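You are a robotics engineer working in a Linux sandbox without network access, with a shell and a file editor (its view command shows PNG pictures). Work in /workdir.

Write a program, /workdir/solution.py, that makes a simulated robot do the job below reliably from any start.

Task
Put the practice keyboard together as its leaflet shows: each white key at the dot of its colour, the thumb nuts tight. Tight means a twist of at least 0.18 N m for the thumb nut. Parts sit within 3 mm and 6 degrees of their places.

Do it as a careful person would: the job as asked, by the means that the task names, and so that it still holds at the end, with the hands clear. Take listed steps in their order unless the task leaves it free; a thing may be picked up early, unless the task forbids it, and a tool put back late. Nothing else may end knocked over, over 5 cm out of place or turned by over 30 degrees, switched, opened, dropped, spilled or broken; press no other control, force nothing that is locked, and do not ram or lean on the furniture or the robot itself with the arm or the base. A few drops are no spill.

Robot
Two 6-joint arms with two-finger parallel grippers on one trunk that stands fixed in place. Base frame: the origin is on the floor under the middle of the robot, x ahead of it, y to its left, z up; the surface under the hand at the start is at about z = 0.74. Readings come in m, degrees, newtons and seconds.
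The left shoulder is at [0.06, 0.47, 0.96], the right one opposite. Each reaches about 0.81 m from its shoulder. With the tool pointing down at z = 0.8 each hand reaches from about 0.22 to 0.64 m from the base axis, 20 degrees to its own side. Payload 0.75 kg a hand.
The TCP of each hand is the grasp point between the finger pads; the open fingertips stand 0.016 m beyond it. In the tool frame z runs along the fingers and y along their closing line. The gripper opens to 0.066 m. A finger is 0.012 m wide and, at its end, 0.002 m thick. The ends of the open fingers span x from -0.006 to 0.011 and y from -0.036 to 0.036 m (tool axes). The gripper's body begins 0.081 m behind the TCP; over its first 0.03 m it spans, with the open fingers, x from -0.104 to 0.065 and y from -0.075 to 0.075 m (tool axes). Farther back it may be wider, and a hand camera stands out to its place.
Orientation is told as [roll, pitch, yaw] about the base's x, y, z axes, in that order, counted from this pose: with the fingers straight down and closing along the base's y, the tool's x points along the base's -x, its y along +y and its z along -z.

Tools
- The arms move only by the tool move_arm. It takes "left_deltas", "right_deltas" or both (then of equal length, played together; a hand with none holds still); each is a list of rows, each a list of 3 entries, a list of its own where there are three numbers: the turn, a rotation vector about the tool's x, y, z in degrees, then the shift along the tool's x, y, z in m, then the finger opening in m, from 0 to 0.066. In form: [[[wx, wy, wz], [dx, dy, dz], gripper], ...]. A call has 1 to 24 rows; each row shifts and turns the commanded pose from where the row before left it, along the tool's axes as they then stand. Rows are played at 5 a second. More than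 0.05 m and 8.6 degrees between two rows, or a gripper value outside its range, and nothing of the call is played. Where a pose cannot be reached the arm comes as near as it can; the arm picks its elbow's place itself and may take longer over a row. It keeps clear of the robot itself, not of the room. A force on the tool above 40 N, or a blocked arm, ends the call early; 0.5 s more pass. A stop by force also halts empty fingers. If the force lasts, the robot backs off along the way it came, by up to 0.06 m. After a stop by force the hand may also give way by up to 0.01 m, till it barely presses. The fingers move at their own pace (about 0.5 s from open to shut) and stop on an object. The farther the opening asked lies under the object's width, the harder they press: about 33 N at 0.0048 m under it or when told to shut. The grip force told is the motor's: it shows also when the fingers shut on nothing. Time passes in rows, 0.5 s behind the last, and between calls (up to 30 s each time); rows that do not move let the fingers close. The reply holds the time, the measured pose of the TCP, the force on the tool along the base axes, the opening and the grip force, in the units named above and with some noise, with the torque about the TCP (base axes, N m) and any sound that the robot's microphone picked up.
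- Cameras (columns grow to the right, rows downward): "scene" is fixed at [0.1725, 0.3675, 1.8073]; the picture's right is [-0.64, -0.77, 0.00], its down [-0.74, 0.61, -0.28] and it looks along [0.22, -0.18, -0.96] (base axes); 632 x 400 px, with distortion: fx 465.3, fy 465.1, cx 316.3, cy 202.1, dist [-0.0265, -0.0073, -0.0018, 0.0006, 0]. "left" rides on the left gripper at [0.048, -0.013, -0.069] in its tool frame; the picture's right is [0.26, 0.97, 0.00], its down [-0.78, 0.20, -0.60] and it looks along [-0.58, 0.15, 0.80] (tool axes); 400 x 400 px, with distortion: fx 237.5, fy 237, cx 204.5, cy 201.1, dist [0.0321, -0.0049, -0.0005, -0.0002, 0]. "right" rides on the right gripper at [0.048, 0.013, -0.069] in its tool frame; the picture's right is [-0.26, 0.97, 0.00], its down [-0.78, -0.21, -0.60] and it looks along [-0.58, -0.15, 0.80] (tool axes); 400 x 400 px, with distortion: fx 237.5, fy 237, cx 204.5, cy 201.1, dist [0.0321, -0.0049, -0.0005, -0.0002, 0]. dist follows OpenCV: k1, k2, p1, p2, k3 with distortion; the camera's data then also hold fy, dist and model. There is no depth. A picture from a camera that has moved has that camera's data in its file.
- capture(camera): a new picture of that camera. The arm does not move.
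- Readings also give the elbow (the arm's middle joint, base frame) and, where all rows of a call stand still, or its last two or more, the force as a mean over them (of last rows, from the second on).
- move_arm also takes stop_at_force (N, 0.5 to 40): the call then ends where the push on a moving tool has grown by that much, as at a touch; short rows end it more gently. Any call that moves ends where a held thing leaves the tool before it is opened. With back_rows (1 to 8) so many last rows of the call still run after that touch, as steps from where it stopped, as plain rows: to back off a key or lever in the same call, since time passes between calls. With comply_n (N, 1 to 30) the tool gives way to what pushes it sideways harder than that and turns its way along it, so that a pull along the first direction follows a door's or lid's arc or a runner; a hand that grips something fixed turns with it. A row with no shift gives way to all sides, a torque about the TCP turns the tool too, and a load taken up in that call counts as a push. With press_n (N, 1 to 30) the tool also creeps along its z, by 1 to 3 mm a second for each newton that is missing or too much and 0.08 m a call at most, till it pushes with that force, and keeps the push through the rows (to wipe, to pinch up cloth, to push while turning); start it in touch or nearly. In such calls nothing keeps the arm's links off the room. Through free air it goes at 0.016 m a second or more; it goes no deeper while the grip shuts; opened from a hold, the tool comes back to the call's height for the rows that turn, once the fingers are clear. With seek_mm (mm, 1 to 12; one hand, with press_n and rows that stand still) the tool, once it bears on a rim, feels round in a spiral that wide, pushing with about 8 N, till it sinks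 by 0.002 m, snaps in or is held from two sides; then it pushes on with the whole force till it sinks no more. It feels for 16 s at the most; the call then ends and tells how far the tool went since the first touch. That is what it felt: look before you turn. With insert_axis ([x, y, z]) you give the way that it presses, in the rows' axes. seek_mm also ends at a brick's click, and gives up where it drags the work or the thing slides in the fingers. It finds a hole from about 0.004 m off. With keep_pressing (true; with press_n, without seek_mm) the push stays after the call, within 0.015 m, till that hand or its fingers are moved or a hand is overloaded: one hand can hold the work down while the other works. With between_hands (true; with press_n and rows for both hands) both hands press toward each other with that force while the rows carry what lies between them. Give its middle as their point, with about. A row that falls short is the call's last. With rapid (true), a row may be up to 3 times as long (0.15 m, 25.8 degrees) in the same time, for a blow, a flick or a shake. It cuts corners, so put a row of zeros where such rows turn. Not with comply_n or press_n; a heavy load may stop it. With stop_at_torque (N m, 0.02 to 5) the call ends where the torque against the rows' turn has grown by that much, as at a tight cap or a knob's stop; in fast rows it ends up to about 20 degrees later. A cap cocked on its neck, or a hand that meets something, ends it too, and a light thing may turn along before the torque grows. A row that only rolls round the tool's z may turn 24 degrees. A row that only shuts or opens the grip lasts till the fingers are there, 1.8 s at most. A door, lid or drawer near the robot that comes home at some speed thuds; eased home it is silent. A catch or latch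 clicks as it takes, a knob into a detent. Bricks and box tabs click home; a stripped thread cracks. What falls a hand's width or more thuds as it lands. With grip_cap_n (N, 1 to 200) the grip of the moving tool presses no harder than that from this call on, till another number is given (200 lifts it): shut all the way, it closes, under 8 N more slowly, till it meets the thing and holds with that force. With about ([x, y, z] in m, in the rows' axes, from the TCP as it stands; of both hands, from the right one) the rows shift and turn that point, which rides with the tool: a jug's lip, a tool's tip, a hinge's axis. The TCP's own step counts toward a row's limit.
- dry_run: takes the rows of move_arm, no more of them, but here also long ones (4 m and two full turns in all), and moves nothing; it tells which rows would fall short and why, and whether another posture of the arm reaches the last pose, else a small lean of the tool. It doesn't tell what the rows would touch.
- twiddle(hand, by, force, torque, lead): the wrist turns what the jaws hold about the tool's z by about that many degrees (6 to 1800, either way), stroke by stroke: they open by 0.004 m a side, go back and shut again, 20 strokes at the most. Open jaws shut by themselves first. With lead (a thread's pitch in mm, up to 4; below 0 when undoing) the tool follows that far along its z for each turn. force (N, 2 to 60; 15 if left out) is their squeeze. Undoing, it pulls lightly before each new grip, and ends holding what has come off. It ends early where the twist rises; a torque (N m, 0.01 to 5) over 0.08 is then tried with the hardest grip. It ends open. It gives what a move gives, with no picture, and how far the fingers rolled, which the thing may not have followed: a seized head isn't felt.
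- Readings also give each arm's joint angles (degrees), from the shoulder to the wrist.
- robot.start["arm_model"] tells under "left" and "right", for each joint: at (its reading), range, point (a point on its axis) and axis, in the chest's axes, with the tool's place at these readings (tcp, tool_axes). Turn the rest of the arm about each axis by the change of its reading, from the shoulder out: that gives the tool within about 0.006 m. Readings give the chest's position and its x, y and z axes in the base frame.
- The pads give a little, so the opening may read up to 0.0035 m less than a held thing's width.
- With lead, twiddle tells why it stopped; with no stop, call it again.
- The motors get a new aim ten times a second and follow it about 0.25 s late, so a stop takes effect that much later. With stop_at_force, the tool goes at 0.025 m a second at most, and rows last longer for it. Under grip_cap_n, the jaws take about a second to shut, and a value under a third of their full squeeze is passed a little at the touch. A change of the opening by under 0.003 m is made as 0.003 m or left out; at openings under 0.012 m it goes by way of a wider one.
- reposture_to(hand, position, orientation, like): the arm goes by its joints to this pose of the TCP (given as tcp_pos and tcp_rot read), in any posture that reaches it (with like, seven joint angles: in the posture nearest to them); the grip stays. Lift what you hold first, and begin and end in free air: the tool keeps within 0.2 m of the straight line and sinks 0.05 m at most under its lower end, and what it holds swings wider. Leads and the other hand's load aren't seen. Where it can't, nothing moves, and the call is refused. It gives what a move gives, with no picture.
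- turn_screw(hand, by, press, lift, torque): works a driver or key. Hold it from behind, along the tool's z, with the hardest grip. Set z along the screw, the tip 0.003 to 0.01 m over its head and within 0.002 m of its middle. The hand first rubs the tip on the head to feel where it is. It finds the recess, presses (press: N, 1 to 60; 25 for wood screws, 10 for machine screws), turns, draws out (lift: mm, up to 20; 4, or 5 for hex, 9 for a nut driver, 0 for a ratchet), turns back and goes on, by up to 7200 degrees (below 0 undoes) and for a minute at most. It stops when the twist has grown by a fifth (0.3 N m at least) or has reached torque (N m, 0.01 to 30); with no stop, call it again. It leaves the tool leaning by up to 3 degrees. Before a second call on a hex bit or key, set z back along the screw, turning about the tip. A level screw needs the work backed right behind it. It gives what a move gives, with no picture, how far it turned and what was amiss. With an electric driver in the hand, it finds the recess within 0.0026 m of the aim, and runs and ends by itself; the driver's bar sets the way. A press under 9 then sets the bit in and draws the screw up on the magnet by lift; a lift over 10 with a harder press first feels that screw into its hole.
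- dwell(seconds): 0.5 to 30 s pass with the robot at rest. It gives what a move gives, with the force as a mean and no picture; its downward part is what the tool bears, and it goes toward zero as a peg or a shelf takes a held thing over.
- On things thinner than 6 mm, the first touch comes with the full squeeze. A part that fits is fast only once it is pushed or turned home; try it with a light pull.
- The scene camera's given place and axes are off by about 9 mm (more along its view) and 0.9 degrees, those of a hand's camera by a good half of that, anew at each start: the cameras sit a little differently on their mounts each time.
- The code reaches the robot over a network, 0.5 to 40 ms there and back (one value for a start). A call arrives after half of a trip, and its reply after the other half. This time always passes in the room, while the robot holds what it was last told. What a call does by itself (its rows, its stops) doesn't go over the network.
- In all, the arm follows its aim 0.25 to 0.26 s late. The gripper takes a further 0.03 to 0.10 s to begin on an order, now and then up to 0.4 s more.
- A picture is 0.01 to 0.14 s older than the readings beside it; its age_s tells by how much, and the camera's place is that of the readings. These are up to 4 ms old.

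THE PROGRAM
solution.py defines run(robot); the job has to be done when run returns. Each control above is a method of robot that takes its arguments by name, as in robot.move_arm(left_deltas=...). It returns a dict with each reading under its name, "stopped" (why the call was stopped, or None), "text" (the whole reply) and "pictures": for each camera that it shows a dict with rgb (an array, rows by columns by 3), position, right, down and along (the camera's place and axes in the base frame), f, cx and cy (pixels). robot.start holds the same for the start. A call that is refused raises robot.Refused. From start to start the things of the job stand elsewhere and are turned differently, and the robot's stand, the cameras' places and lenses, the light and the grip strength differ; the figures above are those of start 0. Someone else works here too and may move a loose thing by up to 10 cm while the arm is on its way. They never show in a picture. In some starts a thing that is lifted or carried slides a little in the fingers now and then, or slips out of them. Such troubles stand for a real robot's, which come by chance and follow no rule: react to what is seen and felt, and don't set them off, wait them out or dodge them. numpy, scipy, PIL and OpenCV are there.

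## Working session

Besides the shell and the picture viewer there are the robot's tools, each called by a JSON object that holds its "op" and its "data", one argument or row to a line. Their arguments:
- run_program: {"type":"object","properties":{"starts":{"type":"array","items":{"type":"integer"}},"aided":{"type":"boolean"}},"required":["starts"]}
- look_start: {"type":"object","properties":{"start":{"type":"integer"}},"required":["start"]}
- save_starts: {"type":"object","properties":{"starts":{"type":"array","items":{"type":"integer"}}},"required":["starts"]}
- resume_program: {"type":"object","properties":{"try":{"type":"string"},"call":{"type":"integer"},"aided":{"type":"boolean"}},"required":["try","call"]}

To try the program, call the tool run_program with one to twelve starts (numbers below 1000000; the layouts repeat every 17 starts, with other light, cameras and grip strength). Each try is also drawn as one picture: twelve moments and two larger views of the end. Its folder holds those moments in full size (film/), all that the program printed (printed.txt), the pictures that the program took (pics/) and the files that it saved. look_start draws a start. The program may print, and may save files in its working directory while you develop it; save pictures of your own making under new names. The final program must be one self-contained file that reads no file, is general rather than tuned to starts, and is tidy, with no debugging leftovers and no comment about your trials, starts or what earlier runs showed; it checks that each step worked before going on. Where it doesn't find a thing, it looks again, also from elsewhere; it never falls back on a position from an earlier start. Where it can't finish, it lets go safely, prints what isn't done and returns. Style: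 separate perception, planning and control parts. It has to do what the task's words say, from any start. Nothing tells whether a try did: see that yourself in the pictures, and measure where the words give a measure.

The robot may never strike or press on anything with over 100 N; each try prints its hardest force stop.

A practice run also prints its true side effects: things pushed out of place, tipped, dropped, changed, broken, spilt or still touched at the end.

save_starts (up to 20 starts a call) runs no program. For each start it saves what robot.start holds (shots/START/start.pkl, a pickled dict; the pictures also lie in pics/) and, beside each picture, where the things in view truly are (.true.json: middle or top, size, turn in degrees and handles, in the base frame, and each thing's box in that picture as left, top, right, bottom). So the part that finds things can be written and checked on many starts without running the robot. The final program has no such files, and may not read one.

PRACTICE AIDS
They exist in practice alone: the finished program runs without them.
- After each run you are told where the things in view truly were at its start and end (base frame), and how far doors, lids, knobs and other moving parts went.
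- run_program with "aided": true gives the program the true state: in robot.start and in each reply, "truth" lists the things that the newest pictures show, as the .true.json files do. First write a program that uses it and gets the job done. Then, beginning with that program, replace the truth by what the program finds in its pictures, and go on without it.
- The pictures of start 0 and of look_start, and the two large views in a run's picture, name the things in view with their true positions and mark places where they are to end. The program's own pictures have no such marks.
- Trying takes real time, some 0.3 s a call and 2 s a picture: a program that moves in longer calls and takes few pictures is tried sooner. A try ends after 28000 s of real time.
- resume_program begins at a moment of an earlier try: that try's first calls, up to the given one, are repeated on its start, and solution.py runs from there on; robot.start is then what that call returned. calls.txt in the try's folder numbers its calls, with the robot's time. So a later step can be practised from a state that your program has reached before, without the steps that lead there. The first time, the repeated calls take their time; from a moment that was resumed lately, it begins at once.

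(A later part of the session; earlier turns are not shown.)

{"op": "run_program", "data": {
  "starts": [768,769,770,771,772,773,774,775,776,777,778,779]
}}

```text
start 768: the program ran to its end; ended at 1713 s after 878 calls; force stops 0; side effects: none; picture: runs/056_start768/film.png
truly, at the start (base frame, m): key bed middle [0.448, -0.048, 0.791], turned -92.0 degrees; do key middle [0.468, 0.279, 0.758], turned -92.0 degrees; re key middle [0.464, 0.15, 0.758], turned -92.0 degrees; mi key middle [0.47, 0.365, 0.758], turned -92.0 degrees; fa key middle [0.463, 0.107, 0.758], turned -92.0 degrees; sol key middle [0.466, 0.236, 0.758], turned -92.0 degrees; la key middle [0.446, 0.327, 0.758], turned -90.0 degrees; si key middle [0.465, 0.193, 0.758], turned -92.0 degrees; sharp key middle [0.467, -0.2, 0.763], turned -92.0 degrees; sharp key middle [0.466, -0.239, 0.763], turned -92.0 degrees; sharp key middle [0.465, -0.278, 0.763], turned -92.0 degrees; sharp key middle [0.463, -0.317, 0.763], turned -92.0 degrees; sharp key middle [0.462, -0.356, 0.763], turned -92.0 degrees; cheek block middle [0.421, -0.407, 0.767], turned 90.0 degrees; cheek block middle [0.446, -0.457, 0.767], turned -92.0 degrees; key stop rail middle [0.245, 0.185, 0.757], turned -97.0 degrees
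truly, at the end (base frame, m): key bed middle [0.453, -0.05, 0.791], turned -93.0 degrees; do key middle [0.467, 0.019, 0.785], turned -93.0 degrees; re key middle [0.465, -0.004, 0.785], turned -93.0 degrees; mi key middle [0.464, -0.027, 0.785], turned -93.0 degrees; fa key middle [0.462, -0.051, 0.785], turned -93.0 degrees; sol key middle [0.461, -0.074, 0.785], turned -93.0 degrees; la key middle [0.461, -0.098, 0.785], turned -93.0 degrees; si key middle [0.46, -0.121, 0.785], turned -93.0 degrees; sharp key middle [0.484, -0.087, 0.79], turned -94.0 degrees; sharp key middle [0.484, -0.06, 0.79], turned -94.0 degrees; sharp key middle [0.487, -0.019, 0.79], turned -93.0 degrees; sharp key middle [0.488, 0.009, 0.79], turned -93.0 degrees; sharp key middle [0.482, -0.114, 0.79], turned -93.0 degrees; cheek block middle [0.468, 0.046, 0.784], turned -94.0 degrees; cheek block middle [0.456, -0.149, 0.784], turned -93.0 degrees; key stop rail middle [0.502, -0.053, 0.81], turned -93.0 degrees
A nut holds against 0.41 N m, and is seen 1.2 mm from its place.
A nut holds against 0.37 N m, and is seen 0.6 mm from its place.
The keyboard is put together, and both nuts are tight.

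start 769: the program ran to its end; ended at 1835 s after 942 calls; force stops 0; side effects: none; picture: runs/056_start769/film.png
truly, at the start (base frame, m): key bed middle [0.443, -0.01, 0.791], turned -92.0 degrees; do key middle [0.462, 0.317, 0.758], turned -92.0 degrees; re key middle [0.459, 0.188, 0.758], turned -92.0 degrees; mi key middle [0.465, 0.403, 0.758], turned -92.0 degrees; fa key middle [0.458, 0.145, 0.758], turned -92.0 degrees; sol key middle [0.461, 0.274, 0.758], turned -92.0 degrees; la key middle [0.464, 0.36, 0.758], turned -92.0 degrees; si key middle [0.46, 0.231, 0.758], turned -92.0 degrees; sharp key middle [0.462, -0.162, 0.763], turned -92.0 degrees; sharp key middle [0.461, -0.201, 0.763], turned -92.0 degrees; sharp key middle [0.46, -0.24, 0.763], turned -92.0 degrees; sharp key middle [0.496, -0.275, 0.763], turned -87.0 degrees; sharp key middle [0.458, -0.318, 0.763], turned -92.0 degrees; cheek block middle [0.443, -0.366, 0.767], turned -92.0 degrees; cheek block middle [0.442, -0.419, 0.767], turned -92.0 degrees; key stop rail middle [0.224, -0.014, 0.756], turned 96.0 degrees
truly, at the end (base frame, m): key bed middle [0.44, -0.01, 0.791], turned -93.0 degrees; do key middle [0.454, 0.059, 0.785], turned -92.0 degrees; re key middle [0.453, 0.036, 0.785], turned -93.0 degrees; mi key middle [0.452, 0.012, 0.785], turned -92.0 degrees; fa key middle [0.45, -0.011, 0.785], turned -92.0 degrees; sol key middle [0.448, -0.034, 0.785], turned -92.0 degrees; la key middle [0.448, -0.058, 0.785], turned -93.0 degrees; si key middle [0.446, -0.081, 0.785], turned -93.0 degrees; sharp key middle [0.47, -0.047, 0.79], turned -93.0 degrees; sharp key middle [0.473, -0.02, 0.79], turned -93.0 degrees; sharp key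 middle [0.476, 0.049, 0.79], turned -93.0 degrees; sharp key middle [0.47, -0.074, 0.79], turned -93.0 degrees; sharp key middle [0.475, 0.021, 0.79], turned -93.0 degrees; cheek block middle [0.445, -0.109, 0.784], turned -93.0 degrees; cheek block middle [0.455, 0.086, 0.784], turned -93.0 degrees; key stop rail middle [0.49, -0.013, 0.81], turned 87.0 degrees
Hitch: the cheek has slipped.
A nut holds against 0.24 N m, and is seen 0.5 mm from its place.
A nut holds against 0.29 N m, and is seen 1.7 mm from its place.
The keyboard is put together, and both nuts are tight.

start 770: the program ran to its end; ended at 1857 s after 953 calls; force stops 0; side effects: none; picture: runs/056_start770/film.png
truly, at the start (base frame, m): key bed middle [0.43, 0.1, 0.791], turned -90.0 degrees; do key middle [0.44, 0.427, 0.758], turned -90.0 degrees; re key middle [0.44, 0.298, 0.758], turned -90.0 degrees; mi key middle [0.44, 0.513, 0.758], turned -90.0 degrees; fa key middle [0.44, 0.255, 0.758], turned -90.0 degrees; sol key middle [0.44, 0.384, 0.758], turned -90.0 degrees; la key middle [0.44, 0.47, 0.758], turned -90.0 degrees; si key middle [0.44, 0.341, 0.758], turned -90.0 degrees; sharp key middle [0.453, -0.052, 0.763], turned -90.0 degrees; sharp key middle [0.453, -0.091, 0.763], turned -90.0 degrees; sharp key middle [0.453, -0.13, 0.763], turned -90.0 degrees; sharp key middle [0.453, -0.169, 0.763], turned -90.0 degrees; sharp key middle [0.453, -0.208, 0.763], turned -90.0 degrees; cheek block middle [0.265, -0.279, 0.767], turned 2.0 degrees; cheek block middle [0.44, -0.309, 0.767], turned -90.0 degrees; key stop rail middle [0.262, 0.352, 0.757], turned 93.0 degrees
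truly, at the end (base frame, m): key bed middle [0.43, 0.097, 0.791], turned -91.0 degrees; do key middle [0.441, 0.167, 0.785], turned -91.0 degrees; re key middle [0.44, 0.144, 0.785], turned -90.0 degrees; mi key middle [0.44, 0.12, 0.785], turned -90.0 degrees; fa key middle [0.44, 0.097, 0.785], turned -91.0 degrees; sol key middle [0.44, 0.073, 0.785], turned -90.0 degrees; la key middle [0.439, 0.05, 0.785], turned -91.0 degrees; si key middle [0.44, 0.026, 0.785], turned -90.0 degrees; sharp key middle [0.462, 0.158, 0.79], turned -91.0 degrees; sharp key middle [0.463, 0.035, 0.79], turned -91.0 degrees; sharp key middle [0.462, 0.062, 0.79], turned -91.0 degrees; sharp key middle [0.463, 0.088, 0.79], turned -91.0 degrees; sharp key middle [0.463, 0.13, 0.79], turned -90.0 degrees; cheek block middle [0.441, 0.195, 0.784], turned -91.0 degrees; cheek block middle [0.439, 0.0, 0.784], turned -91.0 degrees; key stop rail middle [0.48, 0.097, 0.81], turned 89.0 degrees
Hitch: the sharp has slipped.
Hitch: the sharp has slipped.
A nut holds against 0.27 N m, and is seen 0.6 mm from its place.
A nut holds against 0.37 N m, and is seen 1.9 mm from its place.
The keyboard is put together, and both nuts are tight.

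start 771: the program ran to its end; ended at 1993 s after 1019 calls; force stops 0; side effects: none; picture: runs/056_start771/film.png
truly, at the start (base frame, m): key bed middle [0.449, 0.056, 0.791], turned -89.0 degrees; do key middle [0.455, 0.383, 0.758], turned -89.0 degrees; re key middle [0.457, 0.254, 0.758], turned -89.0 degrees; mi key middle [0.454, 0.469, 0.758], turned -89.0 degrees; fa key middle [0.457, 0.211, 0.758], turned -89.0 degrees; sol key middle [0.455, 0.34, 0.758], turned -89.0 degrees; la key middle [0.454, 0.426, 0.758], turned -89.0 degrees; si key middle [0.456, 0.297, 0.758], turned -89.0 degrees; sharp key middle [0.474, -0.096, 0.763], turned -89.0 degrees; sharp key middle [0.475, -0.135, 0.763], turned -89.0 degrees; sharp key middle [0.475, -0.174, 0.763], turned -89.0 degrees; sharp key middle [0.476, -0.213, 0.763], turned -89.0 degrees; sharp key middle [0.476, -0.252, 0.763], turned -89.0 degrees; cheek block middle [0.464, -0.3, 0.767], turned -89.0 degrees; cheek block middle [0.465, -0.353, 0.767], turned -89.0 degrees; key stop rail middle [0.288, 0.446, 0.757], turned 110.0 degrees
truly, at the end (base frame, m): key bed middle [0.454, 0.057, 0.791], turned -87.0 degrees; do key middle [0.459, 0.128, 0.785], turned -87.0 degrees; re key middle [0.46, 0.105, 0.785], turned -87.0 degrees; mi key middle [0.462, 0.082, 0.785], turned -87.0 degrees; fa key middle [0.463, 0.058, 0.785], turned -87.0 degrees; sol key middle [0.464, 0.035, 0.785], turned -88.0 degrees; la key middle [0.465, 0.011, 0.785], turned -88.0 degrees; si key middle [0.468, -0.012, 0.785], turned -88.0 degrees; sharp key middle [0.489, -0.003, 0.79], turned -88.0 degrees; sharp key middle [0.488, 0.024, 0.79], turned -88.0 degrees; sharp key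 middle [0.487, 0.051, 0.79], turned -87.0 degrees; sharp key middle [0.483, 0.12, 0.79], turned -87.0 degrees; sharp key middle [0.486, 0.092, 0.79], turned -87.0 degrees; cheek block middle [0.468, -0.04, 0.784], turned -87.0 degrees; cheek block middle [0.458, 0.155, 0.784], turned -87.0 degrees; key stop rail middle [0.504, 0.06, 0.81], turned 93.0 degrees
A nut holds against 0.41 N m, and is seen 0.8 mm from its place.
Hitch: the nut does not find its pin.
A nut holds against 0.45 N m, and is seen 1.7 mm from its place.
The keyboard is put together, and both nuts are tight.

start 772: the program ran to its end; ended at 1898 s after 984 calls; force stops 0; side effects: none; picture: runs/056_start772/film.png
truly, at the start (base frame, m): key bed middle [0.446, 0.018, 0.791], turned -99.0 degrees; do key middle [0.561, 0.348, 0.758], turned -92.0 degrees; re key middle [0.557, 0.219, 0.758], turned -92.0 degrees; mi key middle [0.563, 0.434, 0.758], turned -92.0 degrees; fa key middle [0.556, 0.176, 0.758], turned -92.0 degrees; sol key middle [0.56, 0.305, 0.758], turned -92.0 degrees; la key middle [0.562, 0.391, 0.758], turned -92.0 degrees; si key middle [0.559, 0.262, 0.758], turned -92.0 degrees; sharp key middle [0.56, -0.132, 0.763], turned -92.0 degrees; sharp key middle [0.559, -0.171, 0.763], turned -92.0 degrees; sharp key middle [0.558, -0.21, 0.763], turned -92.0 degrees; sharp key middle [0.557, -0.249, 0.763], turned -92.0 degrees; sharp key middle [0.556, -0.288, 0.763], turned -92.0 degrees; cheek block middle [0.541, -0.335, 0.767], turned -92.0 degrees; cheek block middle [0.54, -0.388, 0.767], turned -92.0 degrees; key stop rail middle [0.349, 0.361, 0.757], turned 82.0 degrees
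truly, at the end (base frame, m): key bed middle [0.447, 0.016, 0.791], turned -99.0 degrees; do key middle [0.468, 0.084, 0.785], turned -100.0 degrees; re key middle [0.464, 0.061, 0.785], turned -100.0 degrees; mi key middle [0.46, 0.037, 0.785], turned -99.0 degrees; fa key middle [0.456, 0.014, 0.785], turned -99.0 degrees; sol key middle [0.452, -0.009, 0.785], turned -100.0 degrees; la key middle [0.448, -0.032, 0.785], turned -99.0 degrees; si key middle [0.444, -0.055, 0.785], turned -100.0 degrees; sharp key middle [0.469, -0.05, 0.79], turned -99.0 degrees; sharp key middle [0.475, -0.024, 0.79], turned -100.0 degrees; sharp key middle [0.479, 0.002, 0.79], turned -100.0 degrees; sharp key middle [0.489, 0.071, 0.79], turned -99.0 degrees; sharp key middle [0.486, 0.043, 0.79], turned -99.0 degrees; cheek block middle [0.44, -0.082, 0.784], turned -99.0 degrees; cheek block middle [0.472, 0.111, 0.784], turned -99.0 degrees; key stop rail middle [0.497, 0.007, 0.81], turned 81.0 degrees
A nut holds against 0.23 N m, and is seen 0.9 mm from its place.
Hitch: the nut does not go down tight.
A nut holds against 0.26 N m, and is seen 0.8 mm from its place.
The keyboard is put together, and both nuts are tight.

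start 773: the program ran to its end; ended at 1929 s after 977 calls; force stops 0; side effects: none; picture: runs/056_start773/film.png
truly, at the start (base frame, m): key bed middle [0.437, 0.025, 0.791], turned -90.0 degrees; do key middle [0.445, 0.352, 0.758], turned -90.0 degrees; re key middle [0.446, 0.223, 0.758], turned -90.0 degrees; mi key middle [0.444, 0.438, 0.758], turned -90.0 degrees; fa key middle [0.446, 0.18, 0.758], turned -90.0 degrees; sol key middle [0.445, 0.309, 0.758], turned -90.0 degrees; la key middle [0.445, 0.395, 0.758], turned -90.0 degrees; si key middle [0.446, 0.266, 0.758], turned -90.0 degrees; sharp key middle [0.461, -0.127, 0.763], turned -90.0 degrees; sharp key middle [0.452, -0.161, 0.763], turned -89.0 degrees; sharp key middle [0.462, -0.205, 0.763], turned -90.0 degrees; sharp key middle [0.462, -0.244, 0.763], turned -90.0 degrees; sharp key middle [0.463, -0.283, 0.763], turned -90.0 degrees; cheek block middle [0.47, -0.33, 0.767], turned 82.0 degrees; cheek block middle [0.519, -0.392, 0.767], turned 90.0 degrees; key stop rail middle [0.218, 0.097, 0.756], turned -99.0 degrees
truly, at the end (base frame, m): key bed middle [0.439, 0.026, 0.791], turned -90.0 degrees; do key middle [0.448, 0.096, 0.785], turned -89.0 degrees; re key middle [0.448, 0.073, 0.785], turned -89.0 degrees; mi key middle [0.447, 0.05, 0.785], turned -89.0 degrees; fa key middle [0.448, 0.026, 0.785], turned -89.0 degrees; sol key middle [0.448, 0.002, 0.785], turned -89.0 degrees; la key middle [0.449, -0.021, 0.785], turned -89.0 degrees; si key middle [0.448, -0.044, 0.785], turned -90.0 degrees; sharp key middle [0.472, -0.009, 0.79], turned -89.0 degrees; sharp key middle [0.471, 0.018, 0.79], turned -89.0 degrees; sharp key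 middle [0.472, 0.087, 0.79], turned -89.0 degrees; sharp key middle [0.472, 0.059, 0.79], turned -89.0 degrees; sharp key middle [0.473, -0.036, 0.79], turned -89.0 degrees; cheek block middle [0.448, 0.123, 0.784], turned -90.0 degrees; cheek block middle [0.449, -0.072, 0.784], turned -90.0 degrees; key stop rail middle [0.488, 0.026, 0.81], turned -90.0 degrees
Hitch: the fa has slipped.
Hitch: the left arm did not get through.
A nut holds against 0.41 N m, and is seen 0.3 mm from its place.
A nut holds against 0.41 N m, and is seen 1.4 mm from its place.
The keyboard is put together, and both nuts are tight.

start 774: the program ran to its end; ended at 1558 s after 844 calls; force stops 0; side effects: none; picture: runs/056_start774/film.png
truly, at the start (base frame, m): key bed middle [0.428, -0.013, 0.791], turned -88.0 degrees; do key middle [0.429, 0.314, 0.758], turned -88.0 degrees; re key middle [0.433, 0.185, 0.758], turned -88.0 degrees; mi key middle [0.441, 0.402, 0.758], turned -89.0 degrees; fa key middle [0.434, 0.142, 0.758], turned -88.0 degrees; sol key middle [0.431, 0.271, 0.758], turned -88.0 degrees; la key middle [0.428, 0.357, 0.758], turned -88.0 degrees; si key middle [0.432, 0.228, 0.758], turned -88.0 degrees; sharp key middle [0.456, -0.164, 0.763], turned -88.0 degrees; sharp key middle [0.457, -0.203, 0.763], turned -88.0 degrees; sharp key middle [0.433, -0.242, 0.763], turned -86.0 degrees; sharp key middle [0.459, -0.281, 0.763], turned -88.0 degrees; sharp key middle [0.46, -0.32, 0.763], turned -88.0 degrees; cheek block middle [0.448, -0.369, 0.767], turned -88.0 degrees; cheek block middle [0.45, -0.422, 0.767], turned -88.0 degrees; key stop rail middle [0.25, 0.235, 0.757], turned 103.0 degrees
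truly, at the end (base frame, m): key bed middle [0.428, -0.012, 0.791], turned -88.0 degrees; do key middle [0.436, 0.059, 0.785], turned -88.0 degrees; re key middle [0.437, 0.035, 0.785], turned -88.0 degrees; mi key middle [0.438, 0.011, 0.785], turned -88.0 degrees; fa key middle [0.437, -0.012, 0.785], turned -88.0 degrees; sol key middle [0.439, -0.036, 0.785], turned -88.0 degrees; la key middle [0.44, -0.059, 0.785], turned -88.0 degrees; si key middle [0.441, -0.083, 0.785], turned -88.0 degrees; sharp key middle [0.464, -0.073, 0.79], turned -87.0 degrees; sharp key middle [0.462, -0.019, 0.79], turned -88.0 degrees; sharp key middle [0.462, -0.047, 0.79], turned -88.0 degrees; sharp key middle [0.46, 0.021, 0.79], turned -88.0 degrees; sharp key middle [0.458, 0.049, 0.79], turned -88.0 degrees; cheek block middle [0.441, -0.11, 0.784], turned -88.0 degrees; cheek block middle [0.434, 0.085, 0.784], turned -88.0 degrees; key stop rail middle [0.478, -0.01, 0.81], turned -88.0 degrees
A nut holds against 0.38 N m, and is seen 0.7 mm from its place.
A nut holds against 0.42 N m, and is seen 1.1 mm from its place.
The keyboard is put together, and both nuts are tight.

start 775: the program ran to its end; ended at 1774 s after 962 calls; force stops 0; side effects: none; picture: runs/056_start775/film.png
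truly, at the start (base frame, m): key bed middle [0.415, 0.013, 0.791], turned -90.0 degrees; do key middle [0.425, 0.34, 0.758], turned -90.0 degrees; re key middle [0.425, 0.211, 0.758], turned -90.0 degrees; mi key middle [0.432, 0.429, 0.758], turned 95.0 degrees; fa key middle [0.425, 0.168, 0.758], turned -90.0 degrees; sol key middle [0.425, 0.297, 0.758], turned -90.0 degrees; la key middle [0.425, 0.383, 0.758], turned -90.0 degrees; si key middle [0.425, 0.254, 0.758], turned -90.0 degrees; sharp key middle [0.438, -0.139, 0.763], turned -90.0 degrees; sharp key middle [0.438, -0.178, 0.763], turned -90.0 degrees; sharp key middle [0.438, -0.217, 0.763], turned -90.0 degrees; sharp key middle [0.438, -0.256, 0.763], turned -90.0 degrees; sharp key middle [0.47, -0.308, 0.763], turned 92.0 degrees; cheek block middle [0.425, -0.343, 0.767], turned -90.0 degrees; cheek block middle [0.425, -0.396, 0.767], turned -90.0 degrees; key stop rail middle [0.25, 0.293, 0.757], turned -90.0 degrees
truly, at the end (base frame, m): key bed middle [0.415, 0.012, 0.791], turned -90.0 degrees; do key middle [0.424, 0.082, 0.785], turned -90.0 degrees; re key middle [0.425, 0.059, 0.785], turned -90.0 degrees; mi key middle [0.425, 0.036, 0.785], turned -90.0 degrees; fa key middle [0.424, 0.012, 0.785], turned -90.0 degrees; sol key middle [0.425, -0.011, 0.785], turned -90.0 degrees; la key middle [0.425, -0.035, 0.785], turned -90.0 degrees; si key middle [0.424, -0.058, 0.785], turned -90.0 degrees; sharp key middle [0.447, -0.023, 0.79], turned -90.0 degrees; sharp key middle [0.447, 0.004, 0.79], turned -90.0 degrees; sharp key middle [0.449, 0.045, 0.79], turned -90.0 degrees; sharp key middle [0.447, 0.073, 0.79], turned -90.0 degrees; sharp key middle [0.449, -0.05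, 0.79], turned -90.0 degrees; cheek block middle [0.425, -0.086, 0.784], turned -90.0 degrees; cheek block middle [0.425, 0.11, 0.784], turned -90.0 degrees; key stop rail middle [0.466, 0.012, 0.81], turned -90.0 degrees
A nut holds against 0.24 N m, and is seen 0.5 mm from its place.
A nut holds against 0.25 N m, and is seen 1.7 mm from its place.
The keyboard is put together, and both nuts are tight.

start 776: the program ran to its end; ended at 1898 s after 984 calls; force stops 0; side effects: none; picture: runs/056_start776/film.png
truly, at the start (base frame, m): key bed middle [0.435, 0.044, 0.791], turned -90.0 degrees; do key middle [0.442, 0.371, 0.758], turned -90.0 degrees; re key middle [0.443, 0.242, 0.758], turned -90.0 degrees; mi key middle [0.559, 0.509, 0.751], turned -91.0 degrees; fa key middle [0.444, 0.199, 0.758], turned -90.0 degrees; sol key middle [0.443, 0.328, 0.758], turned -90.0 degrees; la key middle [0.442, 0.414, 0.758], turned -90.0 degrees; si key middle [0.443, 0.285, 0.758], turned -90.0 degrees; sharp key middle [0.459, -0.108, 0.763], turned -90.0 degrees; sharp key middle [0.459, -0.147, 0.763], turned -90.0 degrees; sharp key middle [0.459, -0.186, 0.763], turned -90.0 degrees; sharp key middle [0.46, -0.225, 0.763], turned -90.0 degrees; sharp key middle [0.46, -0.264, 0.763], turned -90.0 degrees; cheek block middle [0.311, -0.293, 0.767], turned 180.0 degrees; cheek block middle [0.536, -0.376, 0.767], turned -95.0 degrees; key stop rail middle [0.268, 0.322, 0.757], turned -90.0 degrees
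truly, at the end (base frame, m): key bed middle [0.436, 0.044, 0.791], turned -89.0 degrees; do key middle [0.445, 0.114, 0.785], turned -90.0 degrees; re key middle [0.445, 0.091, 0.785], turned -89.0 degrees; mi key middle [0.444, 0.067, 0.785], turned -89.0 degrees; fa key middle [0.445, 0.044, 0.785], turned -89.0 degrees; sol key middle [0.445, 0.02, 0.785], turned -89.0 degrees; la key middle [0.446, -0.003, 0.785], turned -89.0 degrees; si key middle [0.447, -0.027, 0.785], turned -89.0 degrees; sharp key middle [0.469, -0.018, 0.79], turned -89.0 degrees; sharp key middle [0.469, 0.009, 0.79], turned -89.0 degrees; sharp key middle [0.468, 0.077, 0.79], turned -89.0 degrees; sharp key middle [0.468, 0.105, 0.79], turned -90.0 degrees; sharp key middle [0.469, 0.036, 0.79], turned -89.0 degrees; cheek block middle [0.445, 0.142, 0.784], turned -89.0 degrees; cheek block middle [0.446, -0.054, 0.784], turned -89.0 degrees; key stop rail middle [0.485, 0.044, 0.81], turned -90.0 degrees
Hitch: the mi is not where it was.
Hitch: the nut does not go down tight.
A nut holds against 0.41 N m, and is seen 0.7 mm from its place.
A nut holds against 0.41 N m, and is seen 1.4 mm from its place.
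The keyboard is put together, and both nuts are tight.

start 777: the program ran to its end; ended at 1665 s after 883 calls; force stops 0; side effects: none; picture: runs/056_start777/film.png
truly, at the start (base frame, m): key bed middle [0.421, 0.036, 0.791], turned -90.0 degrees; do key middle [0.429, 0.363, 0.758], turned -90.0 degrees; re key middle [0.43, 0.234, 0.758], turned -90.0 degrees; mi key middle [0.429, 0.449, 0.758], turned -90.0 degrees; fa key middle [0.43, 0.191, 0.758], turned -90.0 degrees; sol key middle [0.43, 0.32, 0.758], turned -90.0 degrees; la key middle [0.429, 0.406, 0.758], turned -90.0 degrees; si key middle [0.43, 0.277, 0.758], turned -90.0 degrees; sharp key middle [0.445, -0.116, 0.763], turned -90.0 degrees; sharp key middle [0.446, -0.155, 0.763], turned -90.0 degrees; sharp key middle [0.501, -0.186, 0.763], turned -86.0 degrees; sharp key middle [0.446, -0.233, 0.763], turned -90.0 degrees; sharp key middle [0.446, -0.272, 0.763], turned -90.0 degrees; cheek block middle [0.434, -0.32, 0.767], turned -90.0 degrees; cheek block middle [0.498, -0.366, 0.767], turned 87.0 degrees; key stop rail middle [0.255, 0.315, 0.757], turned -90.0 degrees
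truly, at the end (base frame, m): key bed middle [0.423, 0.035, 0.791], turned -90.0 degrees; do key middle [0.433, 0.105, 0.785], turned -90.0 degrees; re key middle [0.433, 0.082, 0.785], turned -90.0 degrees; mi key middle [0.433, 0.059, 0.785], turned -90.0 degrees; fa key middle [0.432, 0.035, 0.785], turned -90.0 degrees; sol key middle [0.433, 0.012, 0.785], turned -90.0 degrees; la key middle [0.433, -0.012, 0.785], turned -90.0 degrees; si key middle [0.433, -0.035, 0.785], turned -90.0 degrees; sharp key middle [0.457, -0.027, 0.79], turned -90.0 degrees; sharp key middle [0.457, 0.027, 0.79], turned -89.0 degrees; sharp key middle [0.457, 0.0, 0.79], turned -90.0 degrees; sharp key middle [0.455, 0.096, 0.79], turned -90.0 degrees; sharp key middle [0.455, 0.068, 0.79], turned -90.0 degrees; cheek block middle [0.432, 0.133, 0.784], turned -90.0 degrees; cheek block middle [0.433, -0.063, 0.784], turned -90.0 degrees; key stop rail middle [0.473, 0.034, 0.81], turned -90.0 degrees
A nut holds against 0.36 N m, and is seen 0.2 mm from its place.
A nut holds against 0.33 N m, and is seen 1.7 mm from its place.
The keyboard is put together, and both nuts are tight.

start 778: the program ran to its end; ended at 2090 s after 1039 calls; force stops 0; side effects: none; picture: runs/056_start778/film.png
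truly, at the start (base frame, m): key bed middle [0.486, 0.07, 0.791], turned -89.0 degrees; do key middle [0.49, 0.397, 0.758], turned -89.0 degrees; re key middle [0.492, 0.268, 0.758], turned -89.0 degrees; mi key middle [0.488, 0.483, 0.758], turned -89.0 degrees; fa key middle [0.493, 0.225, 0.758], turned -89.0 degrees; sol key middle [0.491, 0.354, 0.758], turned -89.0 degrees; la key middle [0.489, 0.44, 0.758], turned -89.0 degrees; si key middle [0.491, 0.311, 0.758], turned -89.0 degrees; sharp key middle [0.512, -0.082, 0.763], turned -89.0 degrees; sharp key middle [0.517, -0.11, 0.763], turned 91.0 degrees; sharp key middle [0.513, -0.16, 0.763], turned -89.0 degrees; sharp key middle [0.514, -0.199, 0.763], turned -89.0 degrees; sharp key middle [0.515, -0.238, 0.763], turned -89.0 degrees; cheek block middle [0.503, -0.286, 0.767], turned -89.0 degrees; cheek block middle [0.504, -0.339, 0.767], turned -89.0 degrees; key stop rail middle [0.28, 0.332, 0.757], turned 107.0 degrees
truly, at the end (base frame, m): key bed middle [0.49, 0.07, 0.791], turned -88.0 degrees; do key middle [0.496, 0.141, 0.785], turned -88.0 degrees; re key middle [0.498, 0.117, 0.785], turned -87.0 degrees; mi key middle [0.498, 0.094, 0.785], turned -88.0 degrees; fa key middle [0.5, 0.07, 0.785], turned -88.0 degrees; sol key middle [0.5, 0.047, 0.785], turned -88.0 degrees; la key middle [0.501, 0.024, 0.785], turned -88.0 degrees; si key middle [0.503, 0.0, 0.785], turned -88.0 degrees; sharp key middle [0.524, 0.036, 0.79], turned -88.0 degrees; sharp key middle [0.525, 0.009, 0.79], turned -88.0 degrees; sharp key middle [0.523, 0.063, 0.79], turned -88.0 degrees; sharp key middle [0.52, 0.132, 0.79], turned -87.0 degrees; sharp key middle [0.521, 0.104, 0.79], turned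 -88.0 degrees; cheek block middle [0.496, 0.168, 0.784], turned -88.0 degrees; cheek block middle [0.503, -0.027, 0.784], turned -88.0 degrees; key stop rail middle [0.54, 0.073, 0.81], turned -87.0 degrees
Hitch: the left arm did not get through.
Hitch: the sharp has slipped.
A nut holds against 0.25 N m, and is seen 0.8 mm from its place.
A nut holds against 0.38 N m, and is seen 1.0 mm from its place.
The keyboard is put together, and both nuts are tight.

start 779: the program ran to its end; ended at 2151 s after 1046 calls; force stops 0; side effects: none; picture: runs/056_start779/film.png
truly, at the start (base frame, m): key bed middle [0.49, 0.012, 0.791], turned -88.0 degrees; do key middle [0.489, 0.339, 0.758], turned -88.0 degrees; re key middle [0.493, 0.21, 0.758], turned -88.0 degrees; mi key middle [0.486, 0.425, 0.758], turned -88.0 degrees; fa key middle [0.495, 0.167, 0.758], turned -88.0 degrees; sol key middle [0.49, 0.296, 0.758], turned -88.0 degrees; la key middle [0.487, 0.382, 0.758], turned -88.0 degrees; si key middle [0.492, 0.253, 0.758], turned -88.0 degrees; sharp key middle [0.518, -0.14, 0.763], turned -88.0 degrees; sharp key middle [0.52, -0.179, 0.763], turned -88.0 degrees; sharp key middle [0.471, -0.215, 0.763], turned -88.0 degrees; sharp key middle [0.522, -0.256, 0.763], turned -88.0 degrees; sharp key middle [0.524, -0.295, 0.763], turned -88.0 degrees; cheek block middle [0.512, -0.344, 0.767], turned -88.0 degrees; cheek block middle [0.514, -0.397, 0.767], turned -88.0 degrees; key stop rail middle [0.292, 0.326, 0.757], turned 72.0 degrees
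truly, at the end (base frame, m): key bed middle [0.483, 0.018, 0.791], turned -85.0 degrees; do key middle [0.489, 0.088, 0.785], turned -85.0 degrees; re key middle [0.49, 0.065, 0.785], turned -85.0 degrees; mi key middle [0.491, 0.041, 0.785], turned -85.0 degrees; fa key middle [0.493, 0.018, 0.785], turned -85.0 degrees; sol key middle [0.495, -0.005, 0.785], turned -85.0 degrees; la key middle [0.497, -0.028, 0.785], turned -86.0 degrees; si key middle [0.499, -0.052, 0.785], turned -86.0 degrees; sharp key middle [0.518, -0.015, 0.79], turned -86.0 degrees; sharp key middle [0.517, 0.012, 0.79], turned -85.0 degrees; sharp key middle [0.512, 0.081, 0.79], turned -85.0 degrees; sharp key middle [0.521, -0.042, 0.79], turned -86.0 degrees; sharp key middle [0.514, 0.053, 0.79], turned -86.0 degrees; cheek block middle [0.485, 0.115, 0.784], turned -86.0 degrees; cheek block middle [0.501, -0.08, 0.784], turned -85.0 degrees; key stop rail middle [0.533, 0.022, 0.81], turned 95.0 degrees
Hitch: the cheek does not go down.
A nut holds against 0.42 N m, and is seen 1.3 mm from its place.
A nut holds against 0.55 N m, and is seen 1.2 mm from its place.
The keyboard is put together, and both nuts are tight.
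```

```bash
cd /workdir && cmp solution.py old/clean_056.py && echo identical && wc -l solution.py && python3 -m py_compile solution.py && echo compiled && grep -nE "open\(|pickle|truth|imwrite|\.save\(|np\.load" solution.py | head -20; ls
```

```text
identical
3025 solution.py
compiled
__pycache__
dev
mk.sh
old
pics
runs
shots
solution.py
src
start0
```

```bash
cd /workdir && grep -nEi "start [0-9]|trial|earlier run|practice run|debug|TODO|try [0-9]|run [0-9]" solution.py | head -20; sed -n 1,60p solution.py
```

```text
1062:        trial = Part(part.name, part.pose @ turn)
1063:        freedom = Freedom([trial], trial.pose @ shift(*part.shape.middle), (3, 1, 1, 0.5, 0.7, 0.7))
1064:        support = fit_edges([view], [trial], [freedom], others, (6, 3), spacing=3)[trial]
1065:        return support.crosswise * colour_agreement([view], trial, others)
"""Puts the practice keyboard together: white keys, sharps, cheek blocks, key stop rail and thumb nuts."""

import collections
import functools
import itertools
import math

import cv2
import numpy as np
from scipy import ndimage
from scipy.linalg import block_diag
from scipy.spatial import KDTree
from scipy.spatial.transform import Rotation


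# ======================================================================
# Rigid motions (4 x 4 matrices; millimetres and radians)
# ======================================================================

DEG = np.pi / 180
UP = np.array([0.0, 0.0, 1.0])


def pose(rotation=None, position=(0, 0, 0)):
    matrix = np.eye(4)
    if rotation is not None:
        matrix[:3, :3] = rotation
    matrix[:3, 3] = position
    return matrix


def shift(x=0.0, y=0.0, z=0.0):
    return pose(position=(x, y, z))


def turn_x(angle):
    c, s = math.cos(angle), math.sin(angle)
    return np.array([[1, 0, 0, 0], [0, c, -s, 0], [0, s, c, 0], [0, 0, 0, 1.0]])


def turn_y(angle):
    c, s = math.cos(angle), math.sin(angle)
    return np.array([[c, 0, s, 0], [0, 1, 0, 0], [-s, 0, c, 0], [0, 0, 0, 1.0]])


def turn_z(angle):
    c, s = math.cos(angle), math.sin(angle)
    return np.array([[c, -s, 0, 0], [s, c, 0, 0], [0, 0, 1, 0], [0, 0, 0, 1.0]])


def inverse(frame):
    return pose(frame[:3, :3].T, -frame[:3, :3].T @ frame[:3, 3])


def rigid(frame):
    """The same frame with its rounding errors taken out."""
    rotation = frame[:3, :3]
    return pose(1.5 * rotation - 0.5 * rotation @ rotation.T @ rotation, frame[:3, 3])
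```

```bash
cd /workdir && ls runs | tail -16; for d in $(ls -d runs/056* 2>/dev/null); do find $d -name printed.txt | sort | while read f; do echo "== $f"; grep -iE "slip|not done|isn't done|stopp|did not|again|done" "$f" | cut -c1-160 | head -8; done; done
```

```text
053_start765
053_start766
053_start767
055_start761
056_start768
056_start769
056_start770
056_start771
056_start772
056_start773
056_start774
056_start775
056_start776
056_start777
056_start778
056_start779
== runs/056_start768/printed.txt
A nut holds against 0.41 N m, and is seen 1.2 mm from its place.
A nut holds against 0.37 N m, and is seen 0.6 mm from its place.
== runs/056_start769/printed.txt
Hitch: the cheek has slipped.
A nut holds against 0.24 N m, and is seen 0.5 mm from its place.
A nut holds against 0.29 N m, and is seen 1.7 mm from its place.
== runs/056_start770/printed.txt
Hitch: the sharp has slipped.
Hitch: the sharp has slipped.
A nut holds against 0.27 N m, and is seen 0.6 mm from its place.
A nut holds against 0.37 N m, and is seen 1.9 mm from its place.
== runs/056_start771/printed.txt
A nut holds against 0.41 N m, and is seen 0.8 mm from its place.
A nut holds against 0.45 N m, and is seen 1.7 mm from its place.
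== runs/056_start772/printed.txt
A nut holds against 0.23 N m, and is seen 0.9 mm from its place.
A nut holds against 0.26 N m, and is seen 0.8 mm from its place.
== runs/056_start773/printed.txt
Hitch: the fa has slipped.
Hitch: the left arm did not get through.
A nut holds against 0.41 N m, and is seen 0.3 mm from its place.
A nut holds against 0.41 N m, and is seen 1.4 mm from its place.
== runs/056_start774/printed.txt
A nut holds against 0.38 N m, and is seen 0.7 mm from its place.
A nut holds against 0.42 N m, and is seen 1.1 mm from its place.
== runs/056_start775/printed.txt
A nut holds against 0.24 N m, and is seen 0.5 mm from its place.
A nut holds against 0.25 N m, and is seen 1.7 mm from its place.
== runs/056_start776/printed.txt
A nut holds against 0.41 N m, and is seen 0.7 mm from its place.
A nut holds against 0.41 N m, and is seen 1.4 mm from its place.
== runs/056_start777/printed.txt
A nut holds against 0.36 N m, and is seen 0.2 mm from its place.
A nut holds against 0.33 N m, and is seen 1.7 mm from its place.
== runs/056_start778/printed.txt
Hitch: the left arm did not get through.
Hitch: the sharp has slipped.
A nut holds against 0.25 N m, and is seen 0.8 mm from its place.
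A nut holds against 0.38 N m, and is seen 1.0 mm from its place.
== runs/056_start779/printed.txt
A nut holds against 0.42 N m, and is seen 1.3 mm from its place.
A nut holds against 0.55 N m, and is seen 1.2 mm from its place.
```

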